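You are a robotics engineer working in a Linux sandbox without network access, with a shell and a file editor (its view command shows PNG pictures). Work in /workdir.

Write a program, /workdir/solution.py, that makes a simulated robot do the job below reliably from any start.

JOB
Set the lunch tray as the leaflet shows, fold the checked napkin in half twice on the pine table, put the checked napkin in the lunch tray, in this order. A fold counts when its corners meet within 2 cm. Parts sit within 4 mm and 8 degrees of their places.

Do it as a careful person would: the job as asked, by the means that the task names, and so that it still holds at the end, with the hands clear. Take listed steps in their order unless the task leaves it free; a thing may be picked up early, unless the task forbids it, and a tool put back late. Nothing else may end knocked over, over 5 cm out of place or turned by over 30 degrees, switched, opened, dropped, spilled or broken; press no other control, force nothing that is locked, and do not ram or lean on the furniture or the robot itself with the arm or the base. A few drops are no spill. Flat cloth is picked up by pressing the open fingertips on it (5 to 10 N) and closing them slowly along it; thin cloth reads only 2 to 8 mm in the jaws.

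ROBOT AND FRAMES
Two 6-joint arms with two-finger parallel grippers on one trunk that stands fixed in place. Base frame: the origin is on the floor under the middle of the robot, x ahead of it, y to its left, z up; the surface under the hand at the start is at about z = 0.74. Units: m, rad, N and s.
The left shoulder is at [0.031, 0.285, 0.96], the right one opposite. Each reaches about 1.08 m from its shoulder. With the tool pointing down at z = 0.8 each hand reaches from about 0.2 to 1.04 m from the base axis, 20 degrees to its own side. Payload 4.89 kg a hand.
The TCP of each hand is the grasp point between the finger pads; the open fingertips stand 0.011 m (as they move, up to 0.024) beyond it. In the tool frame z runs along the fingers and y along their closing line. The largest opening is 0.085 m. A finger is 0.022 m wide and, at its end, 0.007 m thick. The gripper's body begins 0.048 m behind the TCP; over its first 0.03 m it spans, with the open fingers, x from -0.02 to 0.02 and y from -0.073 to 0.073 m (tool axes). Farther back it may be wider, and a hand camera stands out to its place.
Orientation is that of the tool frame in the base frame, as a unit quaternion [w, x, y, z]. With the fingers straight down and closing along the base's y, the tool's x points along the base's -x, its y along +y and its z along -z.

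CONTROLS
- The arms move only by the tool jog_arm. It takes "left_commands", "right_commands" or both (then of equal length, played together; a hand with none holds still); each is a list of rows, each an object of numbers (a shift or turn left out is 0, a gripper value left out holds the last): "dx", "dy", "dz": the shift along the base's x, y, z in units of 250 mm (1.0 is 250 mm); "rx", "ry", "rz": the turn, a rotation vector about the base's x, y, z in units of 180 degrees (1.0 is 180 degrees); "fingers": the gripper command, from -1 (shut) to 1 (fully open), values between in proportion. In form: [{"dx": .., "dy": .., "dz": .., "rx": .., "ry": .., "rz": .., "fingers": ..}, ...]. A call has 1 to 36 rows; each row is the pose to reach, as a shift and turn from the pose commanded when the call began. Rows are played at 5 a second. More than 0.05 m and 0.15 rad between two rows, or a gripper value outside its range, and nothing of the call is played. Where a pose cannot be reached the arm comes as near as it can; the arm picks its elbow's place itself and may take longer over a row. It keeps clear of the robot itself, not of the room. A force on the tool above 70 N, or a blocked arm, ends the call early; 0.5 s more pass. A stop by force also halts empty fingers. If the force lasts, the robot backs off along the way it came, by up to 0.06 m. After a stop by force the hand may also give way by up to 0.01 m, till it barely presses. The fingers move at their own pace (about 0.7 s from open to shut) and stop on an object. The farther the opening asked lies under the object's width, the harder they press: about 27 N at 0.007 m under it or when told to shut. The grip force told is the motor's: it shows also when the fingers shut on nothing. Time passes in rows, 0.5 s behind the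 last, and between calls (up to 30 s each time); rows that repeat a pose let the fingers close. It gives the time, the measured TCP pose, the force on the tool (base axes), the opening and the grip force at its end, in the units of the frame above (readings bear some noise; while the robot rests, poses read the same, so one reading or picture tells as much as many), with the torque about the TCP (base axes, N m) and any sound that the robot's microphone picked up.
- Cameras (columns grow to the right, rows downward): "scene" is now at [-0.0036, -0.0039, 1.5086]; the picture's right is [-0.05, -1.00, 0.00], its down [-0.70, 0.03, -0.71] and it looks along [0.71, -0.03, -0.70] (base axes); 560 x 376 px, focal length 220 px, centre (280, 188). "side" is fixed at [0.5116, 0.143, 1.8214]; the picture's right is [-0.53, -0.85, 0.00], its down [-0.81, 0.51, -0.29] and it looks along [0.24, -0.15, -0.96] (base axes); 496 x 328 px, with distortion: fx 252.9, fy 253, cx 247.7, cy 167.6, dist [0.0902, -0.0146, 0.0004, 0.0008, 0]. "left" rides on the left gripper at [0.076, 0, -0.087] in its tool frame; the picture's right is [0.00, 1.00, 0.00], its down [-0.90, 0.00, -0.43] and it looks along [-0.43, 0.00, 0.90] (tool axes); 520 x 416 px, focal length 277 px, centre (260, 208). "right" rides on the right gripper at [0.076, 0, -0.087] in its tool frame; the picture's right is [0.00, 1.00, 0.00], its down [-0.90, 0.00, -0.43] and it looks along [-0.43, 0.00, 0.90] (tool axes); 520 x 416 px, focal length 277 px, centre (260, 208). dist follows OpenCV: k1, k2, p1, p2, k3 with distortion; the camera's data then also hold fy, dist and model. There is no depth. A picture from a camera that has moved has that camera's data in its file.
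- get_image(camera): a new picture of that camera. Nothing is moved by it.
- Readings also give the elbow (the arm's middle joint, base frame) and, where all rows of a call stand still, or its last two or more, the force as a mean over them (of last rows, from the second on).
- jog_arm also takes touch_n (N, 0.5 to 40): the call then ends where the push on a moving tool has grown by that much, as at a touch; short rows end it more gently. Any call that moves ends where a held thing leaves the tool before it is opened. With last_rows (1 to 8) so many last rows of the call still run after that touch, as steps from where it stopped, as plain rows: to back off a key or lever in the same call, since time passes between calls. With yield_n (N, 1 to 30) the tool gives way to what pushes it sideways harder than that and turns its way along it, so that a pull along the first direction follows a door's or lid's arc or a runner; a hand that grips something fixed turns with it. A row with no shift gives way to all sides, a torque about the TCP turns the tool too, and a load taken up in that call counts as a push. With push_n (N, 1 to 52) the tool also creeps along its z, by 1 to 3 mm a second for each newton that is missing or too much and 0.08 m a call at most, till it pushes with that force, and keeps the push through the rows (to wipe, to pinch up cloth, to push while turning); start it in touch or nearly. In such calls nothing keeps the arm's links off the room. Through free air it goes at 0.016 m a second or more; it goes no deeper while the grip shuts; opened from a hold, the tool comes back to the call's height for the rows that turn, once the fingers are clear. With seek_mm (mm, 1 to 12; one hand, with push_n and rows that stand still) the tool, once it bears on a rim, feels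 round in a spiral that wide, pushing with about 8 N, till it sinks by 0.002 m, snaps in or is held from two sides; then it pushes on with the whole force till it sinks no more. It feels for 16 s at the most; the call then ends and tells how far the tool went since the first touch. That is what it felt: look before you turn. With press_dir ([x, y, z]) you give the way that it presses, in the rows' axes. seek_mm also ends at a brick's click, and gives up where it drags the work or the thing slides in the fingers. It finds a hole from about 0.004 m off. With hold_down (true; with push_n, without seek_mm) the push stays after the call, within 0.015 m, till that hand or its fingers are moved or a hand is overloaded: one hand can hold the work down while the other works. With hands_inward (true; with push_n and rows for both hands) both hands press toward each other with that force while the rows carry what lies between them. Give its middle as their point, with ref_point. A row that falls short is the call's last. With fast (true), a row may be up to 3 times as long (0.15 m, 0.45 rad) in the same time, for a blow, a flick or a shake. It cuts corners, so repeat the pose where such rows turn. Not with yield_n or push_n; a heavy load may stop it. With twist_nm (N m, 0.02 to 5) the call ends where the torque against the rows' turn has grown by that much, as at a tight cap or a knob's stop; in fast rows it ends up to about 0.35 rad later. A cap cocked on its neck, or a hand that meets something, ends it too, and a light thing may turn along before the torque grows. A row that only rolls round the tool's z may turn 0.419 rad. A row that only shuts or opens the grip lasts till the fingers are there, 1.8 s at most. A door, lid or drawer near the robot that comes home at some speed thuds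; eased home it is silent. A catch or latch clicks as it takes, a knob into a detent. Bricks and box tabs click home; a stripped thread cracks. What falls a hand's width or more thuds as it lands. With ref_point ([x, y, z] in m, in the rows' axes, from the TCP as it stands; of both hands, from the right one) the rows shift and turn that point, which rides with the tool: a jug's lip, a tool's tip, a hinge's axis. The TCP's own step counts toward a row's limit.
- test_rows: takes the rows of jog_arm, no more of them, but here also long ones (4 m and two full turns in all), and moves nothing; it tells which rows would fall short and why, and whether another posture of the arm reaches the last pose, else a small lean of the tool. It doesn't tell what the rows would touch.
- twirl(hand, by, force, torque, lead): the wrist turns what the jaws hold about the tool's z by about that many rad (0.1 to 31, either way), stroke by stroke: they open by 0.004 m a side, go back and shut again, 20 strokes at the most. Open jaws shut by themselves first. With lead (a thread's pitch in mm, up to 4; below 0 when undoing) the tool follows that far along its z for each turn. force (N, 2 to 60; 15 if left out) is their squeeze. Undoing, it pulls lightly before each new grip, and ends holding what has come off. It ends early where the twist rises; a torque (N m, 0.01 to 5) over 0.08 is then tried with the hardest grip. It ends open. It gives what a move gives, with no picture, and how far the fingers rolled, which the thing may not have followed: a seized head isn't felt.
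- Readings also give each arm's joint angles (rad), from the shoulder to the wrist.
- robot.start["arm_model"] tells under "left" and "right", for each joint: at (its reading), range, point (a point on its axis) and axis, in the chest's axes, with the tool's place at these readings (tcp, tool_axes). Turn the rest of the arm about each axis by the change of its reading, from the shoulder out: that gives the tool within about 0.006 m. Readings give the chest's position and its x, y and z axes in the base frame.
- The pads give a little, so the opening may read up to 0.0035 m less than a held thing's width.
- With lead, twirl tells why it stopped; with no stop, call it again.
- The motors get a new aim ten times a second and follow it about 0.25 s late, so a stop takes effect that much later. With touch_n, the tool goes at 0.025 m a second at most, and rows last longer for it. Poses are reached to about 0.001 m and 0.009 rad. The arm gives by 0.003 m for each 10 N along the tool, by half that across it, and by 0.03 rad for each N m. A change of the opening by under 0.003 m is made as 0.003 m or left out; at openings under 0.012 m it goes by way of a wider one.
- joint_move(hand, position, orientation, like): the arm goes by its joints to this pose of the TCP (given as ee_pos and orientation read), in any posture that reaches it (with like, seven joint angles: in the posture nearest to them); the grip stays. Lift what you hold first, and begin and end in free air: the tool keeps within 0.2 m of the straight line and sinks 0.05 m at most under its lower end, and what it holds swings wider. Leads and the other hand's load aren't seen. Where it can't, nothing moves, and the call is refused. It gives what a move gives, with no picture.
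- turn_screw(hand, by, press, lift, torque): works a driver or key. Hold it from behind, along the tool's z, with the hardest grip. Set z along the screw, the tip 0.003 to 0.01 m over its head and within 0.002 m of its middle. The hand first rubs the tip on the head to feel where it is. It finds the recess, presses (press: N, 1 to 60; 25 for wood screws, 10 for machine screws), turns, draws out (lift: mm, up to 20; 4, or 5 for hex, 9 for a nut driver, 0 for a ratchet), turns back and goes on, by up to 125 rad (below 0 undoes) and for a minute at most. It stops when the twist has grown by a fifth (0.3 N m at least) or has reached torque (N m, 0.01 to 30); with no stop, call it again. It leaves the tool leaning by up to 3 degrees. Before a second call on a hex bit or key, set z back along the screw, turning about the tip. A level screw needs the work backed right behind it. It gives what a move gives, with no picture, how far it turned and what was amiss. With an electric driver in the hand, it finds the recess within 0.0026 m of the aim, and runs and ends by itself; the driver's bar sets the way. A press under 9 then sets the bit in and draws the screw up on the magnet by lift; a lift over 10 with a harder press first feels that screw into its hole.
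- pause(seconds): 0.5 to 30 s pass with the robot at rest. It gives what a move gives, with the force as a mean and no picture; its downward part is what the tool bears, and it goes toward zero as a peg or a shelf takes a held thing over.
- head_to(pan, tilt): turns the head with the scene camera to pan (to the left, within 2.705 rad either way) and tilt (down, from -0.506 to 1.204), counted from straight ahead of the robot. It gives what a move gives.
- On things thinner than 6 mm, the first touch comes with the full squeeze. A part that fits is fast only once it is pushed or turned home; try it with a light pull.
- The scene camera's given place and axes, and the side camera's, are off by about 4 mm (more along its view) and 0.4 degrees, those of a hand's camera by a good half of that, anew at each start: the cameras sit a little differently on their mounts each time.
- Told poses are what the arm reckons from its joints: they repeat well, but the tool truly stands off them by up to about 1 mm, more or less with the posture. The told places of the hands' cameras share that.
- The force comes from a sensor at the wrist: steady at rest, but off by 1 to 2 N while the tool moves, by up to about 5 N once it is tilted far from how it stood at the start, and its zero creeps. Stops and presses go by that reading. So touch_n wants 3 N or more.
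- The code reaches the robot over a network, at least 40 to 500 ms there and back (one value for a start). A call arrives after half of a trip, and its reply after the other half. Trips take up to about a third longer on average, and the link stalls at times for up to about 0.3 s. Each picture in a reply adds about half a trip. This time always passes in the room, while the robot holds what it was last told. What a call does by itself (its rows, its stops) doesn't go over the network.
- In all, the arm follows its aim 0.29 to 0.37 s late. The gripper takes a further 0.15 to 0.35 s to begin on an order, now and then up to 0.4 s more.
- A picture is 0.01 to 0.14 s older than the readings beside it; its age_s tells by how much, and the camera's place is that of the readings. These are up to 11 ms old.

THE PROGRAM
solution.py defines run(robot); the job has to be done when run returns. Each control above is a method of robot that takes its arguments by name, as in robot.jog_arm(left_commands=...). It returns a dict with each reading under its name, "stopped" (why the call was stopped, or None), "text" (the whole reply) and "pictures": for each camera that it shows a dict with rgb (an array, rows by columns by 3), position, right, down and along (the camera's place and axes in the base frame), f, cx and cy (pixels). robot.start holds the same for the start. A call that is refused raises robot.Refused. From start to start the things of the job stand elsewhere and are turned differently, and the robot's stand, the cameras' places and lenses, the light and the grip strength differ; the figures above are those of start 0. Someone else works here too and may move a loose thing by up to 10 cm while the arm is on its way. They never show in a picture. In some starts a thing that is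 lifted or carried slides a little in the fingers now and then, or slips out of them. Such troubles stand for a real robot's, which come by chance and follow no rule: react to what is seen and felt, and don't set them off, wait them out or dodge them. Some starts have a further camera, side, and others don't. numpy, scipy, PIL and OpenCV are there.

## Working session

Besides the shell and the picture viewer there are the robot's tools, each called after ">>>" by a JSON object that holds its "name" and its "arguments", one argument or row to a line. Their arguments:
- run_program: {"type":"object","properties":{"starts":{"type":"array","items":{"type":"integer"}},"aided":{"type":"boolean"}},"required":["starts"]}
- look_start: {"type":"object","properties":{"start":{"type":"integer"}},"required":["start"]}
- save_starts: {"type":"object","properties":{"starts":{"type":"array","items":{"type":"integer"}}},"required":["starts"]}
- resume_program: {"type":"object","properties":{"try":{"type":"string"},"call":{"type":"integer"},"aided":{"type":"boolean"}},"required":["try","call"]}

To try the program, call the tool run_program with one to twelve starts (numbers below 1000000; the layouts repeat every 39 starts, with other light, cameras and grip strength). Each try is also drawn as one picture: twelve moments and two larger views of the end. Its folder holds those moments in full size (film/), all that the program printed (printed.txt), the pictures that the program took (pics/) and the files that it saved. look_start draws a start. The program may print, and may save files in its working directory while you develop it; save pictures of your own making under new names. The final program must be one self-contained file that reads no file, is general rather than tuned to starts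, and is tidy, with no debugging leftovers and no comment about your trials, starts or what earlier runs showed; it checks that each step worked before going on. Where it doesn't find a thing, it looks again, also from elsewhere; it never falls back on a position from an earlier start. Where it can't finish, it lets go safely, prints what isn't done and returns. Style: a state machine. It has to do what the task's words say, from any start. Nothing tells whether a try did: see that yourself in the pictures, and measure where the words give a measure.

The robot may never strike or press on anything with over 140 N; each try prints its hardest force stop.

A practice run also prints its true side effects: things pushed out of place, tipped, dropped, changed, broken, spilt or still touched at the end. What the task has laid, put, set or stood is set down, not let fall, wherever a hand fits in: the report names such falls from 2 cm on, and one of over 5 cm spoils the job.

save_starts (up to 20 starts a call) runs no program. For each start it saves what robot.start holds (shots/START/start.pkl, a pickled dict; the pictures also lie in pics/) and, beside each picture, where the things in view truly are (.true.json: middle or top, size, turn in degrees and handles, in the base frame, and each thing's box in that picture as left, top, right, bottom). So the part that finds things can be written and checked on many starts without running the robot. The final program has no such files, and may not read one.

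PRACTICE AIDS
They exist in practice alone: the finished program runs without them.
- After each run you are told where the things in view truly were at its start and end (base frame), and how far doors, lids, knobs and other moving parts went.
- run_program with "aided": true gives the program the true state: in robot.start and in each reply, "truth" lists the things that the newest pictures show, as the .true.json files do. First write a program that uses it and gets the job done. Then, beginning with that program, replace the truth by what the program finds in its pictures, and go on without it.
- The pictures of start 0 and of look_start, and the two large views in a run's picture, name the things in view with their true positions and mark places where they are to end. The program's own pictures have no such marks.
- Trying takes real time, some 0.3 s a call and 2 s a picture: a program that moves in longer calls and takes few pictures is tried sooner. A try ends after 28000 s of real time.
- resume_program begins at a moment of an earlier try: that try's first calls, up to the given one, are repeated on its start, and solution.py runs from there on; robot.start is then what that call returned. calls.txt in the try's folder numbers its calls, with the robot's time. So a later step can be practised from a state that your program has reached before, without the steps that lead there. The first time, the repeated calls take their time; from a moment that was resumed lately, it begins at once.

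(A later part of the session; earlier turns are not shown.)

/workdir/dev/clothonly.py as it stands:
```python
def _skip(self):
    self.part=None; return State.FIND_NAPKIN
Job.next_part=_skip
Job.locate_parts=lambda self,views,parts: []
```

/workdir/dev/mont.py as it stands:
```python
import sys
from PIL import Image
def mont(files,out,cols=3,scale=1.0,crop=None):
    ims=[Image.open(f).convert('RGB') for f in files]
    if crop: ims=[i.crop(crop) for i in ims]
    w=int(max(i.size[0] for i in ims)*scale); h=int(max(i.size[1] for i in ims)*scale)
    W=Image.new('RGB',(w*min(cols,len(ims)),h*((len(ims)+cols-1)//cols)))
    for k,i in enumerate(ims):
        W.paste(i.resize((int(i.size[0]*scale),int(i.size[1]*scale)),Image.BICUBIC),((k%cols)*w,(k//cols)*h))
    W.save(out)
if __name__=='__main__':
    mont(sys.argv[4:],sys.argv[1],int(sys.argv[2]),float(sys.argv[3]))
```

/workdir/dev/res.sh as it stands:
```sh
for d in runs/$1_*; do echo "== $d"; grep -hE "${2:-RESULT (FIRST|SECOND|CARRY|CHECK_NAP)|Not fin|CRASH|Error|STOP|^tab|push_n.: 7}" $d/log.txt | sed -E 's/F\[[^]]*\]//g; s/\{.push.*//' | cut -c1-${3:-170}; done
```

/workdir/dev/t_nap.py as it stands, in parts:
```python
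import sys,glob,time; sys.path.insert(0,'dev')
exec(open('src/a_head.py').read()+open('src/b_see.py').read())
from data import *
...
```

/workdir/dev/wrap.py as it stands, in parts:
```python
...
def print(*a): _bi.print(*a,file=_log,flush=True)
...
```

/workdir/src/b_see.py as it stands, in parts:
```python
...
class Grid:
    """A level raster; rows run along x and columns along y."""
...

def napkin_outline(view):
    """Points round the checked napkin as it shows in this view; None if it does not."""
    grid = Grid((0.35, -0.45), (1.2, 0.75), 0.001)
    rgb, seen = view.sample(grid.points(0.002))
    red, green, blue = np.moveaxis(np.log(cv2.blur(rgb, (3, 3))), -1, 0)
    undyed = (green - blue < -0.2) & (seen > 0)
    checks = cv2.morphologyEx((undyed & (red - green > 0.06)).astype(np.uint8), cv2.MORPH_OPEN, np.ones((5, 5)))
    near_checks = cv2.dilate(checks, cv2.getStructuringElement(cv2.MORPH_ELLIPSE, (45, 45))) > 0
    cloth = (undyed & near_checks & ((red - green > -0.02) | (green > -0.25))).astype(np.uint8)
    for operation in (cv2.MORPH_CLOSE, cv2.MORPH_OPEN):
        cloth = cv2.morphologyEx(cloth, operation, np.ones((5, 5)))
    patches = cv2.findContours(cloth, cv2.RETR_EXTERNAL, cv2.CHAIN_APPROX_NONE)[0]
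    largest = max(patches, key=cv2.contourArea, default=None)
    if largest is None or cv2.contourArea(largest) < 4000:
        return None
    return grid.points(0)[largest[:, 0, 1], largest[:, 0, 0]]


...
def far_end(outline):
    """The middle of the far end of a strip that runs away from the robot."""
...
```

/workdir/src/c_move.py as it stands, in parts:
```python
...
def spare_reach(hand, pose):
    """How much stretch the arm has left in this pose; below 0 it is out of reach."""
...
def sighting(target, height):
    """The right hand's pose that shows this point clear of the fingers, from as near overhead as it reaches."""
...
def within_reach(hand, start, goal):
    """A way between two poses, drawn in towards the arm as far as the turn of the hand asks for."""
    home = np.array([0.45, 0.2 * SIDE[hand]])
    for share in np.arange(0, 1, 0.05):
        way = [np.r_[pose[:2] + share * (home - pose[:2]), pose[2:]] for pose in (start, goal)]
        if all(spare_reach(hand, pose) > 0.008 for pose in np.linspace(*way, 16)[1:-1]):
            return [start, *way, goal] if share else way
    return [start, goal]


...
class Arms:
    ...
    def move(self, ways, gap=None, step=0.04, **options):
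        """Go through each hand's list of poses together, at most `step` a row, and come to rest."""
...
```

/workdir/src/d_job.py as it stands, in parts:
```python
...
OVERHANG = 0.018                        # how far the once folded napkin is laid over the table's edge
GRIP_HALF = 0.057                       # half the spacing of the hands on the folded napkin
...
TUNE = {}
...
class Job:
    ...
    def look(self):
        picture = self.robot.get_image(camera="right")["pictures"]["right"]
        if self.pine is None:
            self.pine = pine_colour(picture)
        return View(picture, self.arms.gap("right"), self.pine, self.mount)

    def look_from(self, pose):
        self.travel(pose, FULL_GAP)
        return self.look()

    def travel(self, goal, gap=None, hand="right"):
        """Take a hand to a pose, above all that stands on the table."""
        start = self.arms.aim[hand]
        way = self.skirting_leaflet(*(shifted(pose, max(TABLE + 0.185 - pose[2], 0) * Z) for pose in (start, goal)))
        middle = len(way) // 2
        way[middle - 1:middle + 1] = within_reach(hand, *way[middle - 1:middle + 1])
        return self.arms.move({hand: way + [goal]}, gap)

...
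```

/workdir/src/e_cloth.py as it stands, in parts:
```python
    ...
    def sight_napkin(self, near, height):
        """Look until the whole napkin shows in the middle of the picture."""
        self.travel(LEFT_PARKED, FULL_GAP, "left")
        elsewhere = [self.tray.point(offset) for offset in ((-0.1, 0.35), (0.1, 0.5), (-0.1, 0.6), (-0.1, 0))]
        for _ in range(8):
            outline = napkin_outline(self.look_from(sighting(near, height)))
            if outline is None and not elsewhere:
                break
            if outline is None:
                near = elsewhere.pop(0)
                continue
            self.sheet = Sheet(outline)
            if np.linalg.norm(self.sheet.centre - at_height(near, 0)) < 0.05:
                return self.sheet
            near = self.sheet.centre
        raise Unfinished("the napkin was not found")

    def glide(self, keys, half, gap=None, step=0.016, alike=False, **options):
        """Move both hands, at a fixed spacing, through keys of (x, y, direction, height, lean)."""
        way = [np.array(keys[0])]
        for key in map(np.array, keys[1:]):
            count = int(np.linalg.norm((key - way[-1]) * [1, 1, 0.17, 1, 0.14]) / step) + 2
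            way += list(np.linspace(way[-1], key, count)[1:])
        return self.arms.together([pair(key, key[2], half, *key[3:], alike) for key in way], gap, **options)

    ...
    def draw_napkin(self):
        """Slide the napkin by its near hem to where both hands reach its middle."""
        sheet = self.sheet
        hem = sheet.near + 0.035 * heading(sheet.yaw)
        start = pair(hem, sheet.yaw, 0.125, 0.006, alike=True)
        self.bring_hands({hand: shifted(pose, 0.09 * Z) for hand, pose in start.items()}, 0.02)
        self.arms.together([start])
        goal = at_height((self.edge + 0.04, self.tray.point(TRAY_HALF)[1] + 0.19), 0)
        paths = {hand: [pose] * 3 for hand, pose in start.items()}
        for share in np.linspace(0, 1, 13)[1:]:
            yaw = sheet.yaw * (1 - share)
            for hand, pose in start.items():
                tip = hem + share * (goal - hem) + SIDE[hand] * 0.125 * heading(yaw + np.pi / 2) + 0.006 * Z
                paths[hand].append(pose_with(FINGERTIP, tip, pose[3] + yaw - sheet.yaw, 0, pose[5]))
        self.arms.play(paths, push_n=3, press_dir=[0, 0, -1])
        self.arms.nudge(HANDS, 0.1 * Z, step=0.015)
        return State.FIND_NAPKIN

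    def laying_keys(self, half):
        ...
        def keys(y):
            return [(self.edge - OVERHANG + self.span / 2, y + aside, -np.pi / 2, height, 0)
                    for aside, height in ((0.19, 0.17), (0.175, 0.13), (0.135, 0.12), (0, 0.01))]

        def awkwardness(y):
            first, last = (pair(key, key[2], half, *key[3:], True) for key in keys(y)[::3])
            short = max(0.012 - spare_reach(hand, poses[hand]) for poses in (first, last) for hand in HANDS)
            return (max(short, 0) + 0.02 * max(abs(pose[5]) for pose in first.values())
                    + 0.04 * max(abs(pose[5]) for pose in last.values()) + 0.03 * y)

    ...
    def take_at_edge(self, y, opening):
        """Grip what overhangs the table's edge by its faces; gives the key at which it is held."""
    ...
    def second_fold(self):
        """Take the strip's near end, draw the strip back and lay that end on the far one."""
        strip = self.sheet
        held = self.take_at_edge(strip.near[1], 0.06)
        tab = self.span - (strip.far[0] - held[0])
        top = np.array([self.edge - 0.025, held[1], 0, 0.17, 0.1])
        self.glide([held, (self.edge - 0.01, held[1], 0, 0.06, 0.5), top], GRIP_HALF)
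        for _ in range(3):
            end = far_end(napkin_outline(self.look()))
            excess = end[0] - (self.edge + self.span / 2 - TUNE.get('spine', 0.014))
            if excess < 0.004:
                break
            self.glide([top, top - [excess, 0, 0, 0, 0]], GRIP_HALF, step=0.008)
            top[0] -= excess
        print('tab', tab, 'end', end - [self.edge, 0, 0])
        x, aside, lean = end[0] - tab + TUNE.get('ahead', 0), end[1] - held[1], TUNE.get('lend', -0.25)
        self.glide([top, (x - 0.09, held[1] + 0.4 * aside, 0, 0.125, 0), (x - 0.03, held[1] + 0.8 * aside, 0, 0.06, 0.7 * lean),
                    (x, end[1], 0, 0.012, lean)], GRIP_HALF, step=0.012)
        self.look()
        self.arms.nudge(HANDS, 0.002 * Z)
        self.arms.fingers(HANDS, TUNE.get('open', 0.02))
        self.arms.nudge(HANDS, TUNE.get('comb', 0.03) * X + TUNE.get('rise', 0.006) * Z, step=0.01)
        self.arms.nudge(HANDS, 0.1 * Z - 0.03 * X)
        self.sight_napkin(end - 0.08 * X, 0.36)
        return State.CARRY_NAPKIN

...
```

```bash
cd /workdir && P=runs/024_start9/pics; ls $P | grep png | tr '\n' ' '; python3 dev/mont.py tmp/a.png 3 1 $P/027_right.png $P/033_right.png $P/037_right.png $P/046_right.png $P/052_right.png $P/062_right.png
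```

```text
000_left.png 000_right.png 000_scene.png 000_side.png 004_right.png 006_right.png 009_right.png 011_right.png 014_right.png 018_right.png 024_right.png 038_right.png 044_right.png 046_right.png 049_right.png 051_right.png 054_right.png 064_right.png 070_right.png 072_right.png 076_right.png 085_right.png Traceback (most recent call last):
  File "/workdir/dev/mont.py", line 12, in <module>
    mont(sys.argv[4:],sys.argv[1],int(sys.argv[2]),float(sys.argv[3]))
    ~~~~^^^^^^^^^^^^^^^^^^^^^^^^^^^^^^^^^^^^^^^^^^^^^^^^^^^^^^^^^^^^^^
  File "/workdir/dev/mont.py", line 4, in mont
    ims=[Image.open(f).convert('RGB') for f in files]
         ~~~~~~~~~~^^^
    fp = builtins.open(filename, "rb")
FileNotFoundError: [Errno 2] No such file or directory: 'runs/024_start9/pics/027_right.png'
```

View /workdir/tmp/a.png

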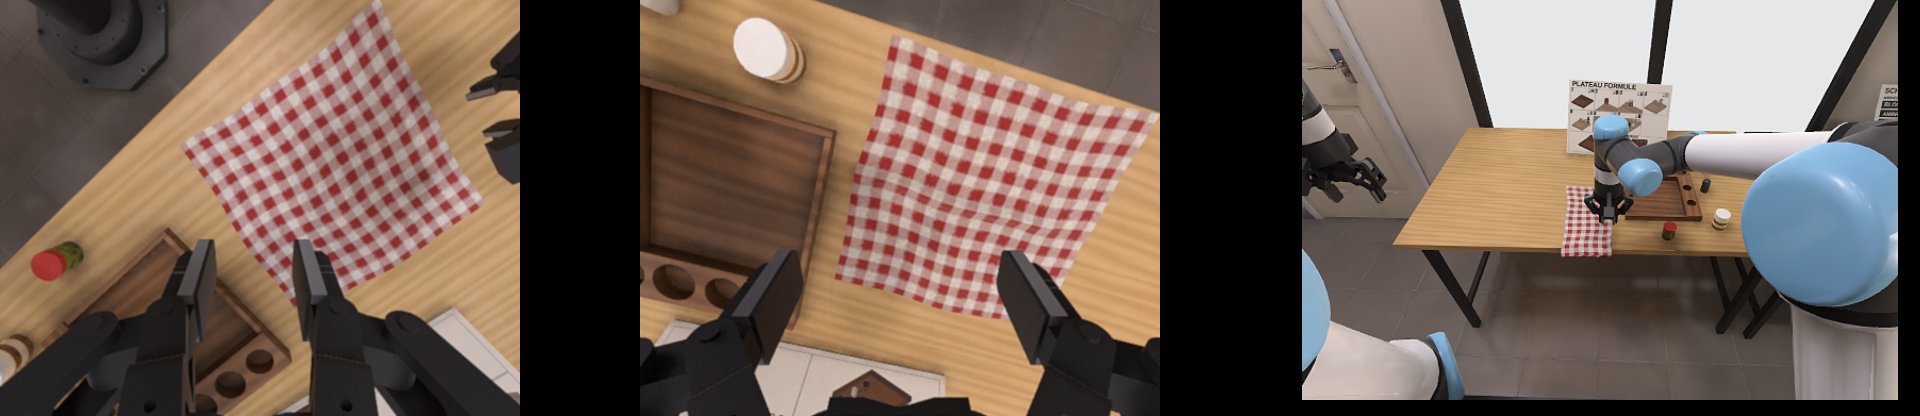

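```bash
cd /workdir && P=runs/024_start9/pics; python3 dev/mont.py tmp/a.png 3 1 $P/038_right.png $P/046_right.png $P/051_right.png $P/064_right.png $P/072_right.png $P/085_right.png
```

```text
(no output)
```

View /workdir/tmp/a.png

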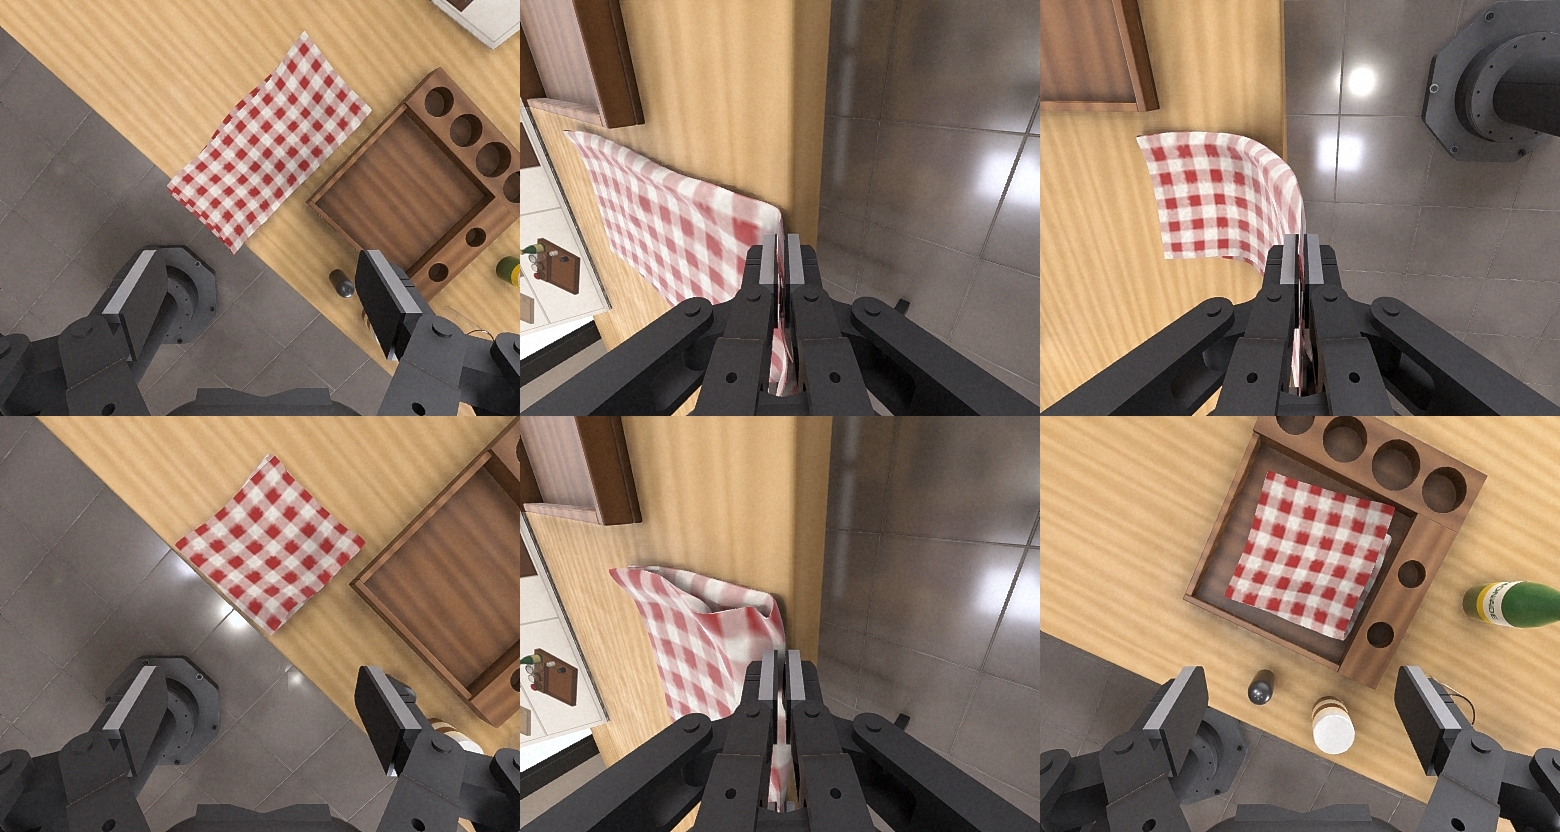

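```bash
cd /workdir && for s in 19 26 30; do echo == $s; sed -n '/STATE SECOND/,$p' runs/024_start$s/log.txt | sed -E 's/F\[[^]]*\]//g' | grep -A1 -E 'l11 |l13 .0\.5.*0\.75' | cut -c1-120; done; python3 - <<'E'
s=open('src/b_see.py').read()
s=s.replace('''def napkin_outline(view):
    """Points round the checked napkin as it shows in this view; None if it does not."""
    grid = Grid((0.35, -0.45), (1.2, 0.75), 0.001)''','''def napkin_outline(view, edge):
    """Points round as much of the checked napkin as lies beyond the table's edge; None if it does not show."""
    grid = Grid((edge + 0.003, -0.45), (edge + 0.65, 0.75), 0.001)''')
s=s.replace("        cloth = cv2.morphologyEx(cloth, operation, np.ones((5, 5)))","        cloth = cv2.morphologyEx(cloth, operation, np.ones((5, 5)))")
open('src/b_see.py','w').write(s)
s=open('src/d_job.py').read()
s=s.replace("        return self.arms.move({hand: way + [goal]}, gap)","        return self.arms.move({hand: [pose for pose in way if spare_reach(hand, pose) > 0.003] + [goal]}, gap)")
open('src/d_job.py','w').write(s)
s=open('src/c_move.py').read()
s=s.replace("np.linspace(*way, 16)[1:-1]):","np.linspace(*way, 16)):")
open('src/c_move.py','w').write(s)
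s=open('src/e_cloth.py').read()
s=s.replace("napkin_outline(self.look_from(sighting(near, height)))","napkin_outline(self.look_from(sighting(near, height)), self.edge)")
s=s.replace("self.edge + 0.04, self.tray","self.edge + 0.055, self.tray")
s=s.replace('''            return [(self.edge - OVERHANG + self.span / 2, y + aside, -np.pi / 2, height, 0)
                    for aside, height in ((0.19, 0.17), (0.175, 0.13), (0.135, 0.12), (0, 0.01))]''','''            return [(self.edge + self.span / 2 + inward, y + aside, -np.pi / 2, height, 0)
                    for inward, aside, height in ((0.005, 0.2, 0.17), (0.005, 0.185, 0.13), (0.005, 0.145, 0.12),
                                                  (0.005, 0.01, 0.01), (-OVERHANG, 0, 0.01))]''')
s=s.replace("for key in keys(y)[::3])","for key in keys(y)[::4])")
i=s.index("        held = self.take_at_edge(strip.near[1], 0.06)"); j=s.index("        print('tab'")
s=s[:i]+'''        held = self.take_at_edge(strip.near[1], 0.06)
        slack = held + [0.065, 0, 0, 0.09, -0.3]
        self.glide([held, slack], GRIP_HALF)
        tab = self.span - (far_end(napkin_outline(self.look(), self.edge))[0] + 0.006 - held[0])
        top = np.array([self.edge - 0.025, held[1], 0, 0.17, 0.1])
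        self.glide([slack, top], GRIP_HALF)
        for _ in range(3):
            end = far_end(napkin_outline(self.look(), self.edge))
            excess = end[0] - (self.edge + self.span / 2 - TUNE.get('spine', 0.025))
            if excess < 0.003:
                break
            self.glide([top, top - [excess, 0, 0, 0, 0]], GRIP_HALF, step=0.008)
            top[0] -= excess
'''+s[j:]
s=s.replace("TUNE.get('ahead', 0)","TUNE.get('ahead', 0.004)")
open('src/e_cloth.py','w').write(s)
E
sh mk.sh dev/wrap.py dev/clothonly.py
```

```text
== 19
  #40 t125 l13 [0.5895, 0.1544, 0.7522]  g0.0607 r13 [0.5895, 0.0402, 0.7559]  g0.0603  
      nap (307 173 2) (-16 171 -1) (-1 159 -26) (295 166 1) spread 323
--
  #42 t128 l11 [0.5648, 0.1543, 0.7611]  g0.0033 r11 [0.5686, 0.0405, 0.7634]  g0.0033  
      nap (285 172 2) (-21 171 27) (0 159 0) (273 165 1) spread 307
--
  #57 t172 l13 [0.5912, 0.1467, 0.753]  g0.0651 r13 [0.5917, 0.0318, 0.7575]  g0.0651  
  #58 picture right
  #59 t175 l11 [0.5685, 0.1464, 0.7591]  g0.0081 r11 [0.569, 0.0326, 0.7661]  g0.0030  
      nap (130 170 2) (147 157 1) (105 146 21) (118 164 1) spread 48
== 26
  #30 t99 l13 [0.5881, 0.1408, 0.7524]  g0.0605 r13 [0.5888, 0.0255, 0.7522]  g0.0605  
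      nap (306 160 2) (-18 156 1) (0 135 -30) (285 156 1) spread 324
--
  #32 t103 l11 [0.5674, 0.1406, 0.7612]  g0.0040 r11 [0.5679, 0.0261, 0.7604]  g0.0040  
      nap (291 143 2) (-20 157 25) (0 136 -6) (270 141 1) spread 312
--
  #47 t152 l13 [0.5898, 0.1289, 0.7538]  g0.0653 r13 [0.5911, 0.014, 0.7538]  g0.0653  
  #48 picture right
  #49 t156 l11 [0.5678, 0.1284, 0.7621]  g0.0040 r11 [0.5673, 0.0144, 0.7592]  g0.0032  
      nap (136 146 1) (154 135 1) (107 116 5) (115 142 1) spread 51
== 30
  #31 t88 l13 [0.5399, 0.0997, 0.7531]  g0.0605 r13 [0.5399, -0.0152, 0.7515]  g0.0601  
      nap (310 122 2) (-13 120 7) (-15 118 -6) (300 112 1) spread 325
--
  #33 t92 l11 [0.5191, 0.0992, 0.7601]  g0.0108 r11 [0.5193, -0.0157, 0.7594]  g0.0044  
      nap (293 116 2) (-14 121 28) (-14 117 13) (285 106 1) spread 308
--
  #50 t137 l13 [0.5424, 0.0969, 0.7546]  g0.0651 r13 [0.5415, -0.0178, 0.7531]  g0.0651  
  #51 picture right
  #52 t141 l11 [0.5192, 0.096, 0.7628]  g0.0035 r11 [0.5202, -0.0176, 0.7631]  g0.0033  
      nap (144 108 2) (142 111 2) (134 109 14) (135 98 1) spread 17
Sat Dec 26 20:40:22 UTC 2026
```

>>> {"name": "run_program", "arguments": {
  "starts": [35,26,9,19,30,16],
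  "aided": true
}}

```text
start 35: the program ran to its end; ended at 175 s after 65 calls; force stops 0; side effects: none; picture: runs/025_start35/film.png
truly, at the start (base frame, m): olive jar middle [0.655, -0.33, 0.766], turned -163.0 degrees; tiramisu jar middle [0.624, -0.239, 0.771], turned -17.0 degrees; small glass middle [0.65, -0.418, 0.777], turned 71.0 degrees; lemonade bottle middle [0.936, -0.411, 0.809], turned 0.0 degrees; salt cellar middle [0.746, -0.423, 0.768], turned -155.0 degrees; pepper pot middle [0.816, -0.396, 0.768], turned -75.0 degrees; checked napkin middle [0.826, 0.21, 0.74], its own corners [[0.718, 0.421, 0.741], [0.621, 0.112, 0.741], [0.927, 0.009, 0.741], [1.024, 0.317, 0.741]], 100% lying open; pine table top [0.942, 0.03, 0.74], turned -90.0 degrees; lunch tray top [0.813, -0.173, 0.746], turned -90.0 degrees
truly, at the end (base frame, m): olive jar middle [0.655, -0.33, 0.766], turned -163.0 degrees; tiramisu jar middle [0.624, -0.239, 0.771], turned -17.0 degrees; small glass middle [0.65, -0.418, 0.777], turned 71.0 degrees; lemonade bottle middle [0.936, -0.411, 0.809], turned 0.0 degrees; salt cellar middle [0.746, -0.423, 0.768], turned -155.0 degrees; pepper pot middle [0.816, -0.396, 0.768], turned -75.0 degrees; checked napkin middle [0.796, -0.167, 0.749], its own corners [[0.872, -0.08, 0.747], [0.873, -0.083, 0.748], [0.872, -0.091, 0.756], [0.859, -0.093, 0.746]], 27% lying open; pine table top [0.942, 0.03, 0.74], turned -90.0 degrees; lunch tray top [0.813, -0.173, 0.746], turned -90.0 degrees; lunch tray middle [0.844, -0.195, 0.754], turned -90.0 degrees

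start 26: the program ran to its end; ended at 194 s after 65 calls; force stops 0; side effects: none; picture: runs/025_start26/film.png
truly, at the start (base frame, m): olive jar middle [0.638, -0.202, 0.766], turned 24.0 degrees; tiramisu jar middle [0.688, -0.379, 0.771], turned 71.0 degrees; small glass middle [0.737, -0.522, 0.777], turned 144.0 degrees; lemonade bottle middle [0.991, -0.396, 0.809], turned 11.0 degrees; salt cellar middle [0.668, -0.488, 0.768], turned -6.0 degrees; pepper pot middle [0.865, -0.37, 0.768], turned 49.0 degrees; checked napkin middle [0.815, 0.164, 0.74], its own corners [[0.669, 0.35, 0.741], [0.633, 0.029, 0.741], [0.953, -0.014, 0.741], [0.989, 0.307, 0.741]], 100% lying open; pine table top [0.942, 0.03, 0.74], turned -90.0 degrees; lunch tray top [0.813, -0.173, 0.746], turned -90.0 degrees; lunch tray middle [0.844, -0.195, 0.754], turned -90.0 degrees
truly, at the end (base frame, m): olive jar middle [0.638, -0.202, 0.766], turned 24.0 degrees; tiramisu jar middle [0.688, -0.379, 0.771], turned 71.0 degrees; small glass middle [0.737, -0.522, 0.777], turned 144.0 degrees; lemonade bottle middle [0.991, -0.396, 0.809], turned 11.0 degrees; salt cellar middle [0.668, -0.488, 0.768], turned -6.0 degrees; pepper pot middle [0.865, -0.37, 0.768], turned 49.0 degrees; checked napkin middle [0.801, -0.174, 0.749], its own corners [[0.877, -0.083, 0.748], [0.882, -0.096, 0.749], [0.871, -0.103, 0.762], [0.863, -0.094, 0.747]], 27% lying open; pine table top [0.942, 0.03, 0.74], turned -90.0 degrees; lunch tray top [0.813, -0.173, 0.746], turned -90.0 degrees; lunch tray middle [0.844, -0.195, 0.754], turned -90.0 degrees

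start 9: the program ran to its end; ended at 188 s after 64 calls; force stops 0; side effects: none; picture: runs/025_start9/film.png
truly, at the start (base frame, m): olive jar middle [0.665, -0.434, 0.766], turned 159.0 degrees; tiramisu jar middle [0.646, -0.243, 0.771], turned -2.0 degrees; small glass middle [0.723, -0.342, 0.777], turned 23.0 degrees; lemonade bottle middle [0.862, -0.354, 0.809], turned -94.0 degrees; salt cellar middle [0.936, -0.471, 0.768], turned -146.0 degrees; pepper pot middle [0.649, -0.147, 0.768], turned -162.0 degrees; checked napkin middle [0.773, 0.223, 0.74], its own corners [[0.61, 0.392, 0.741], [0.605, 0.07, 0.741], [0.928, 0.059, 0.741], [0.932, 0.382, 0.741]], 100% lying open; pine table top [0.942, 0.08, 0.74], turned -90.0 degrees; lunch tray top [0.813, -0.123, 0.746], turned -90.0 degrees; lunch tray middle [0.844, -0.145, 0.754], turned -90.0 degrees
truly, at the end (base frame, m): olive jar middle [0.665, -0.434, 0.766], turned 159.0 degrees; tiramisu jar middle [0.646, -0.243, 0.771], turned -2.0 degrees; small glass middle [0.723, -0.342, 0.777], turned 23.0 degrees; lemonade bottle middle [0.862, -0.354, 0.809], turned -94.0 degrees; salt cellar middle [0.936, -0.471, 0.768], turned -146.0 degrees; pepper pot middle [0.649, -0.147, 0.768], turned -162.0 degrees; checked napkin middle [0.809, -0.133, 0.757], its own corners [[0.866, -0.091, 0.747], [0.87, -0.096, 0.747], [0.878, -0.042, 0.747], [0.806, -0.058, 0.747]], 26% lying open; pine table top [0.942, 0.08, 0.74], turned -90.0 degrees; lunch tray top [0.813, -0.123, 0.746], turned -90.0 degrees; lunch tray middle [0.844, -0.145, 0.754], turned -90.0 degrees

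start 19: the program ran to its end; ended at 206 s after 72 calls; force stops 0; side effects: none; picture: runs/025_start19/film.png
truly, at the start (base frame, m): olive jar middle [0.649, -0.255, 0.766], turned 39.0 degrees; tiramisu jar middle [0.643, -0.132, 0.771], turned -28.0 degrees; small glass middle [0.771, -0.328, 0.777], turned 178.0 degrees; lemonade bottle middle [0.874, -0.414, 0.809], turned -91.0 degrees; salt cellar middle [0.753, -0.405, 0.768], turned -141.0 degrees; pepper pot middle [0.666, -0.332, 0.768], turned -118.0 degrees; checked napkin middle [0.844, 0.235, 0.74], its own corners [[0.653, 0.374, 0.741], [0.705, 0.055, 0.741], [1.025, 0.102, 0.741], [0.972, 0.42, 0.741]], 100% lying open; pine table top [0.942, 0.08, 0.74], turned -90.0 degrees; lunch tray top [0.813, -0.123, 0.746], turned -90.0 degrees
truly, at the end (base frame, m): olive jar middle [0.649, -0.255, 0.766], turned 39.0 degrees; tiramisu jar middle [0.643, -0.132, 0.771], turned -28.0 degrees; small glass middle [0.771, -0.328, 0.777], turned 178.0 degrees; lemonade bottle middle [0.874, -0.414, 0.809], turned -91.0 degrees; salt cellar middle [0.753, -0.405, 0.768], turned -141.0 degrees; pepper pot middle [0.666, -0.332, 0.768], turned -118.0 degrees; checked napkin middle [0.793, -0.126, 0.749], its own corners [[0.875, -0.04, 0.748], [0.875, -0.052, 0.748], [0.861, -0.056, 0.764], [0.863, -0.053, 0.747]], 27% lying open; pine table top [0.942, 0.08, 0.74], turned -90.0 degrees; lunch tray top [0.813, -0.123, 0.746], turned -90.0 degrees; lunch tray middle [0.844, -0.145, 0.754], turned -90.0 degrees

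start 30: the program ran to its end; ended at 174 s after 65 calls; force stops 0; side effects: none; picture: runs/025_start30/film.png
truly, at the start (base frame, m): olive jar middle [0.607, -0.153, 0.766], turned -106.0 degrees; tiramisu jar middle [0.584, -0.238, 0.771], turned 163.0 degrees; small glass middle [0.678, -0.473, 0.777], turned -105.0 degrees; lemonade bottle middle [0.818, -0.486, 0.809], turned 110.0 degrees; salt cellar middle [0.626, -0.371, 0.768], turned 4.0 degrees; pepper pot middle [0.908, -0.375, 0.768], turned 63.0 degrees; checked napkin middle [0.769, 0.175, 0.74], its own corners [[0.546, 0.252, 0.741], [0.688, -0.038, 0.741], [0.981, 0.099, 0.741], [0.838, 0.389, 0.741]], 100% lying open; pine table top [0.892, 0.03, 0.74], turned -90.0 degrees; lunch tray top [0.763, -0.173, 0.746], turned -90.0 degrees; lunch tray middle [0.794, -0.195, 0.754], turned -90.0 degrees
truly, at the end (base frame, m): olive jar middle [0.607, -0.153, 0.766], turned -106.0 degrees; tiramisu jar middle [0.584, -0.238, 0.771], turned 163.0 degrees; small glass middle [0.678, -0.473, 0.777], turned -105.0 degrees; lemonade bottle middle [0.818, -0.486, 0.809], turned 110.0 degrees; salt cellar middle [0.626, -0.371, 0.768], turned 4.0 degrees; pepper pot middle [0.908, -0.375, 0.768], turned 63.0 degrees; checked napkin middle [0.758, -0.169, 0.749], its own corners [[0.829, -0.082, 0.747], [0.826, -0.079, 0.747], [0.824, -0.076, 0.748], [0.824, -0.097, 0.747]], 28% lying open; pine table top [0.892, 0.03, 0.74], turned -90.0 degrees; lunch tray top [0.763, -0.173, 0.746], turned -90.0 degrees; lunch tray middle [0.794, -0.195, 0.754], turned -90.0 degrees

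start 16: the program ran to its end; ended at 207 s after 80 calls; force stops 0; side effects: none; picture: runs/025_start16/film.png
truly, at the start (base frame, m): olive jar middle [0.69, -0.35, 0.766], turned 99.0 degrees; tiramisu jar middle [0.698, -0.135, 0.771], turned -131.0 degrees; small glass middle [0.937, -0.471, 0.777], turned -117.0 degrees; lemonade bottle middle [0.952, -0.383, 0.809], turned -106.0 degrees; salt cellar middle [0.674, -0.265, 0.768], turned -32.0 degrees; pepper pot middle [0.771, -0.473, 0.768], turned -137.0 degrees; checked napkin middle [0.867, 0.175, 0.74], its own corners [[0.702, 0.342, 0.741], [0.701, 0.02, 0.741], [1.024, 0.013, 0.741], [1.024, 0.336, 0.741]], 100% lying open; pine table top [0.992, 0.03, 0.74], turned -90.0 degrees; lunch tray top [0.863, -0.173, 0.746], turned -90.0 degrees; lunch tray middle [0.894, -0.195, 0.754], turned -90.0 degrees
truly, at the end (base frame, m): olive jar middle [0.69, -0.35, 0.766], turned 99.0 degrees; tiramisu jar middle [0.697, -0.135, 0.771], turned -130.0 degrees; small glass middle [0.937, -0.471, 0.777], turned -117.0 degrees; lemonade bottle middle [0.952, -0.383, 0.809], turned -106.0 degrees; salt cellar middle [0.674, -0.265, 0.768], turned -32.0 degrees; pepper pot middle [0.771, -0.473, 0.768], turned -137.0 degrees; checked napkin middle [0.857, -0.17, 0.749], its own corners [[0.933, -0.08, 0.747], [0.934, -0.092, 0.749], [0.932, -0.092, 0.75], [0.928, -0.096, 0.747]], 27% lying open; pine table top [0.992, 0.03, 0.74], turned -90.0 degrees; lunch tray top [0.863, -0.173, 0.746], turned -90.0 degrees; lunch tray middle [0.894, -0.195, 0.754], turned -90.0 degrees
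```

```bash
cd /workdir && sh dev/res.sh 025
```

```text
== runs/025_start16
  #31 t78 l12 [0.8133, 0.2693, 0.7656]  g0.0016 r12 [0.8134, -0.0165, 0.7654]  g0.0016 
RESULT FIRST_FOLD (312 256 2) (-11 261 2) (-16 259 -4) (306 241 1) spread 328
tab 0.03068507496832601 end [0.139  0.1775 0.74  ]
RESULT SECOND_FOLD (152 259 1) (153 255 2) (152 253 3) (148 245 1) spread 15
RESULT CARRY_NAPKIN (301 -80 7) (302 -92 9) (300 -92 10) (296 -96 7) spread 17
RESULT CHECK_NAPKIN (301 -80 7) (302 -92 9) (300 -92 10) (296 -96 7) spread 17
== runs/025_start19
  #30 t82 l12 [0.7646, 0.3219, 0.7648]  g0.0019 r12 [0.7665, 0.035, 0.7656]  g0.0015 
RESULT FIRST_FOLD (308 172 2) (-16 172 0) (-22 164 -12) (298 164 1) spread 330
tab 0.037758796086156454 end [0.138  0.0895 0.74  ]
RESULT SECOND_FOLD (148 168 2) (148 163 3) (136 157 19) (139 160 1) spread 24
RESULT CARRY_NAPKIN (293 -40 8) (293 -52 8) (279 -56 24) (281 -53 7) spread 27
RESULT CHECK_NAPKIN (293 -40 8) (293 -52 8) (279 -56 24) (281 -53 7) spread 27
== runs/025_start26
  #20 t50 l12 [0.8295, 0.3137, 0.7651]  g0.0019 r12 [0.7907, 0.0292, 0.7654]  g0.0016 
RESULT FIRST_FOLD (306 162 2) (-17 160 -1) (-19 148 -19) (296 155 1) spread 326
tab 0.029038641476018312 end [0.14  0.081 0.74 ]
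RESULT SECOND_FOLD (144 162 2) (149 153 2) (139 144 17) (133 155 1) spread 24
RESULT CARRY_NAPKIN (295 -83 8) (300 -96 9) (289 -103 22) (281 -94 7) spread 25
RESULT CHECK_NAPKIN (295 -83 8) (300 -96 9) (289 -103 22) (281 -94 7) spread 25
== runs/025_start30
  #20 t46 l12 [0.7026, 0.3058, 0.7655]  g0.0020 r12 [0.8231, 0.0473, 0.7657]  g0.0015 
RESULT FIRST_FOLD (312 121 2) (-12 121 1) (-18 120 -4) (301 112 1) spread 330
tab 0.032401254797920664 end [0.139 0.046 0.74 ]
RESULT SECOND_FOLD (152 126 2) (152 122 3) (149 122 4) (147 114 1) spread 13
RESULT CARRY_NAPKIN (297 -82 7) (294 -79 7) (292 -76 8) (292 -97 7) spread 21
RESULT CHECK_NAPKIN (297 -82 7) (294 -79 7) (292 -76 8) (292 -97 7) spread 21
== runs/025_start35
  #19 t48 l12 [0.8706, 0.3516, 0.7655]  g0.0017 r12 [0.7789, 0.0816, 0.7651]  g0.0017 
RESULT FIRST_FOLD (311 161 2) (-12 161 0) (-21 148 -6) (300 153 1) spread 332
tab 0.03501414663784791 end [0.136  0.0693 0.74  ]
RESULT SECOND_FOLD (144 151 2) (147 150 3) (147 138 9) (135 142 1) spread 15
RESULT CARRY_NAPKIN (290 -80 7) (291 -83 8) (290 -91 16) (277 -93 6) spread 18
RESULT CHECK_NAPKIN (290 -80 7) (291 -83 8) (290 -91 16) (277 -93 6) spread 18
== runs/025_start9
  #20 t48 l12 [0.7716, 0.3684, 0.7652]  g0.0020 r12 [0.7631, 0.0828, 0.7655]  g0.0020 
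RESULT FIRST_FOLD (312 168 2) (-11 170 2) (-18 167 -4) (302 160 1) spread 330
tab 0.031217299474237237 end [0.137  0.0915 0.74  ]
RESULT SECOND_FOLD (148 176 1) (146 171 3) (145 169 4) (147 163 1) spread 13
RESULT CARRY_NAPKIN (284 -91 7) (288 -96 7) (296 -42 7) (224 -58 7) spread 74
RESULT CHECK_NAPKIN (284 -91 7) (288 -96 7) (296 -42 7) (224 -58 7) spread 74
```

```bash
cd /workdir && for s in 9 30 16; do echo == $s; sed -n '/STATE CARRY/,/RESULT CARRY/p' runs/025_start$s/log.txt | sed -E 's/F\[[^]]*\]//g' | grep -v picture | cut -c1-120 | tail -n +4 | head -8; done; grep -h "sight_napkin" runs/025_start{9,30,16}/log.txt; python3 dev/mont.py tmp/a.png 4 0.9 $(for s in 9 30; do ls runs/025_start$s/pics/*.png | tail -5 | sed -n '1p;3,5p'; done)
```

```text
== 9
  #51 t149 l13 [0.5912, 0.1293, 0.7537]  g0.0648 r13 [0.5909, 0.0145, 0.7527]  g0.0652  
  #53 t153 l11 [0.5681, 0.1291, 0.7594]  g0.0092 r11 [0.5678, 0.0141, 0.7618]  g0.0036  
      nap (139 168 2) (135 160 3) (125 161 4) (137 156 1) spread 16
  #55 t162 l34 [0.8747, -0.0666, 0.9477]  g0.0088 r34 [0.8746, -0.1818, 0.947]  g0.0028  
      nap (288 -91 9) (290 -100 14) (304 -37 64) (299 -46 48) spread 82
  #56 t166 l17 [0.74, -0.0667, 0.7817]  g0.0088 r17 [0.7393, -0.1816, 0.7806]  g0.0028  
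      nap (284 -91 7) (288 -96 7) (294 -42 7) (224 -58 7) spread 74
  #58 t169 l3 [0.74, -0.0666, 0.7817]  g0.0200 r3 [0.7393, -0.1816, 0.7808]  g0.0196  
== 30
  #52 t139 l13 [0.5419, 0.0925, 0.7542]  g0.0651 r13 [0.5414, -0.0221, 0.7529]  g0.0649  
  #54 t142 l11 [0.5197, 0.0928, 0.7626]  g0.0040 r11 [0.5197, -0.0218, 0.7614]  g0.0033  
      nap (133 126 2) (132 123 3) (128 124 3) (128 114 1) spread 13
  #56 t150 l35 [0.8265, -0.1151, 0.9478]  g0.0033 r35 [0.827, -0.2303, 0.9464]  g0.0024  
      nap (310 -80 54) (312 -79 59) (316 -78 64) (305 -94 56) spread 21
  #57 t155 l17 [0.6922, -0.1148, 0.7814]  g0.0033 r17 [0.6915, -0.2301, 0.7809]  g0.0024  
      nap (296 -82 7) (293 -79 7) (291 -76 8) (292 -96 7) spread 20
  #59 t157 l3 [0.6922, -0.1148, 0.7814]  g0.0200 r3 [0.6916, -0.2301, 0.781]  g0.0205  
== 16
  #66 t172 l13 [0.6414, 0.223, 0.7571]  g0.0648 r13 [0.6415, 0.1093, 0.7574]  g0.0648  
  #68 t175 l11 [0.6183, 0.2229, 0.7627]  g0.0040 r11 [0.6186, 0.1094, 0.7634]  g0.0024  
      nap (138 259 1) (136 252 2) (132 250 4) (133 245 1) spread 15
  #70 t183 l36 [0.89, -0.0663, 0.9514]  g0.0036 r36 [0.8909, -0.1806, 0.9519]  g0.0024  
      nap (280 -31 52) (279 -42 54) (283 -45 59) (273 -46 53) spread 17
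  #71 t184 l5 [0.9214, -0.1167, 0.9485]  g0.0036 r5 [0.9259, -0.2307, 0.9515]  g0.0024  
      nap (311 -81 52) (310 -92 55) (314 -93 61) (304 -97 54) spread 18
  #72 t189 l17 [0.7903, -0.1166, 0.7851]  g0.0036 r17 [0.7903, -0.2304, 0.7854]  g0.0024  
    sight_napkin Sheet([[609, 391], [605, 71], [923, 62], [930, 380]] L0.3199 W0.3192 yaw-0.031 fill0.92)
    sight_napkin Sheet([[584, 170], [584, 11], [881, 8], [892, 168]] L0.3024 W0.1592 yaw-0.010 fill0.94)
    sight_napkin Sheet([[583, 153], [595, -9], [758, 14], [729, 175]] L0.1556 W0.1628 yaw0.145 fill0.89)
    sight_napkin Sheet([[730, -29], [714, -220], [906, -203], [876, -40]] L0.1693 W0.1774 yaw0.020 fill0.75)
    sight_napkin Sheet([[546, 253], [688, -34], [977, 101], [839, 388]] L0.3205 W0.3194 yaw0.434 fill0.91)
    sight_napkin Sheet([[535, 123], [535, -35], [833, -37], [844, 122]] L0.3036 W0.1585 yaw-0.005 fill0.94)
    sight_napkin Sheet([[535, 117], [544, -46], [704, -34], [685, 126]] L0.1561 W0.1625 yaw0.069 fill0.90)
    sight_napkin Sheet([[652, -75], [685, -257], [863, -234], [829, -74]] L0.1779 W0.1740 yaw0.069 fill0.82)
    sight_napkin Sheet([[701, 341], [701, 21], [1020, 17], [1022, 334]] L0.3203 W0.3193 yaw-0.017 fill0.92)
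    sight_napkin Sheet([[650, 287], [655, -33], [975, -33], [972, 286]] L0.3209 W0.3197 yaw-0.002 fill0.92)
    sight_napkin Sheet([[634, 261], [634, 101], [929, 99], [943, 255]] L0.3021 W0.1579 yaw-0.013 fill0.93)
    sight_napkin Sheet([[634, 248], [639, 84], [801, 97], [783, 259]] L0.1561 W0.1630 yaw0.075 fill0.89)
    sight_napkin Sheet([[768, -88], [762, -259], [948, -254], [936, -77]] L0.1768 W0.1736 yaw0.046 fill0.87)
```

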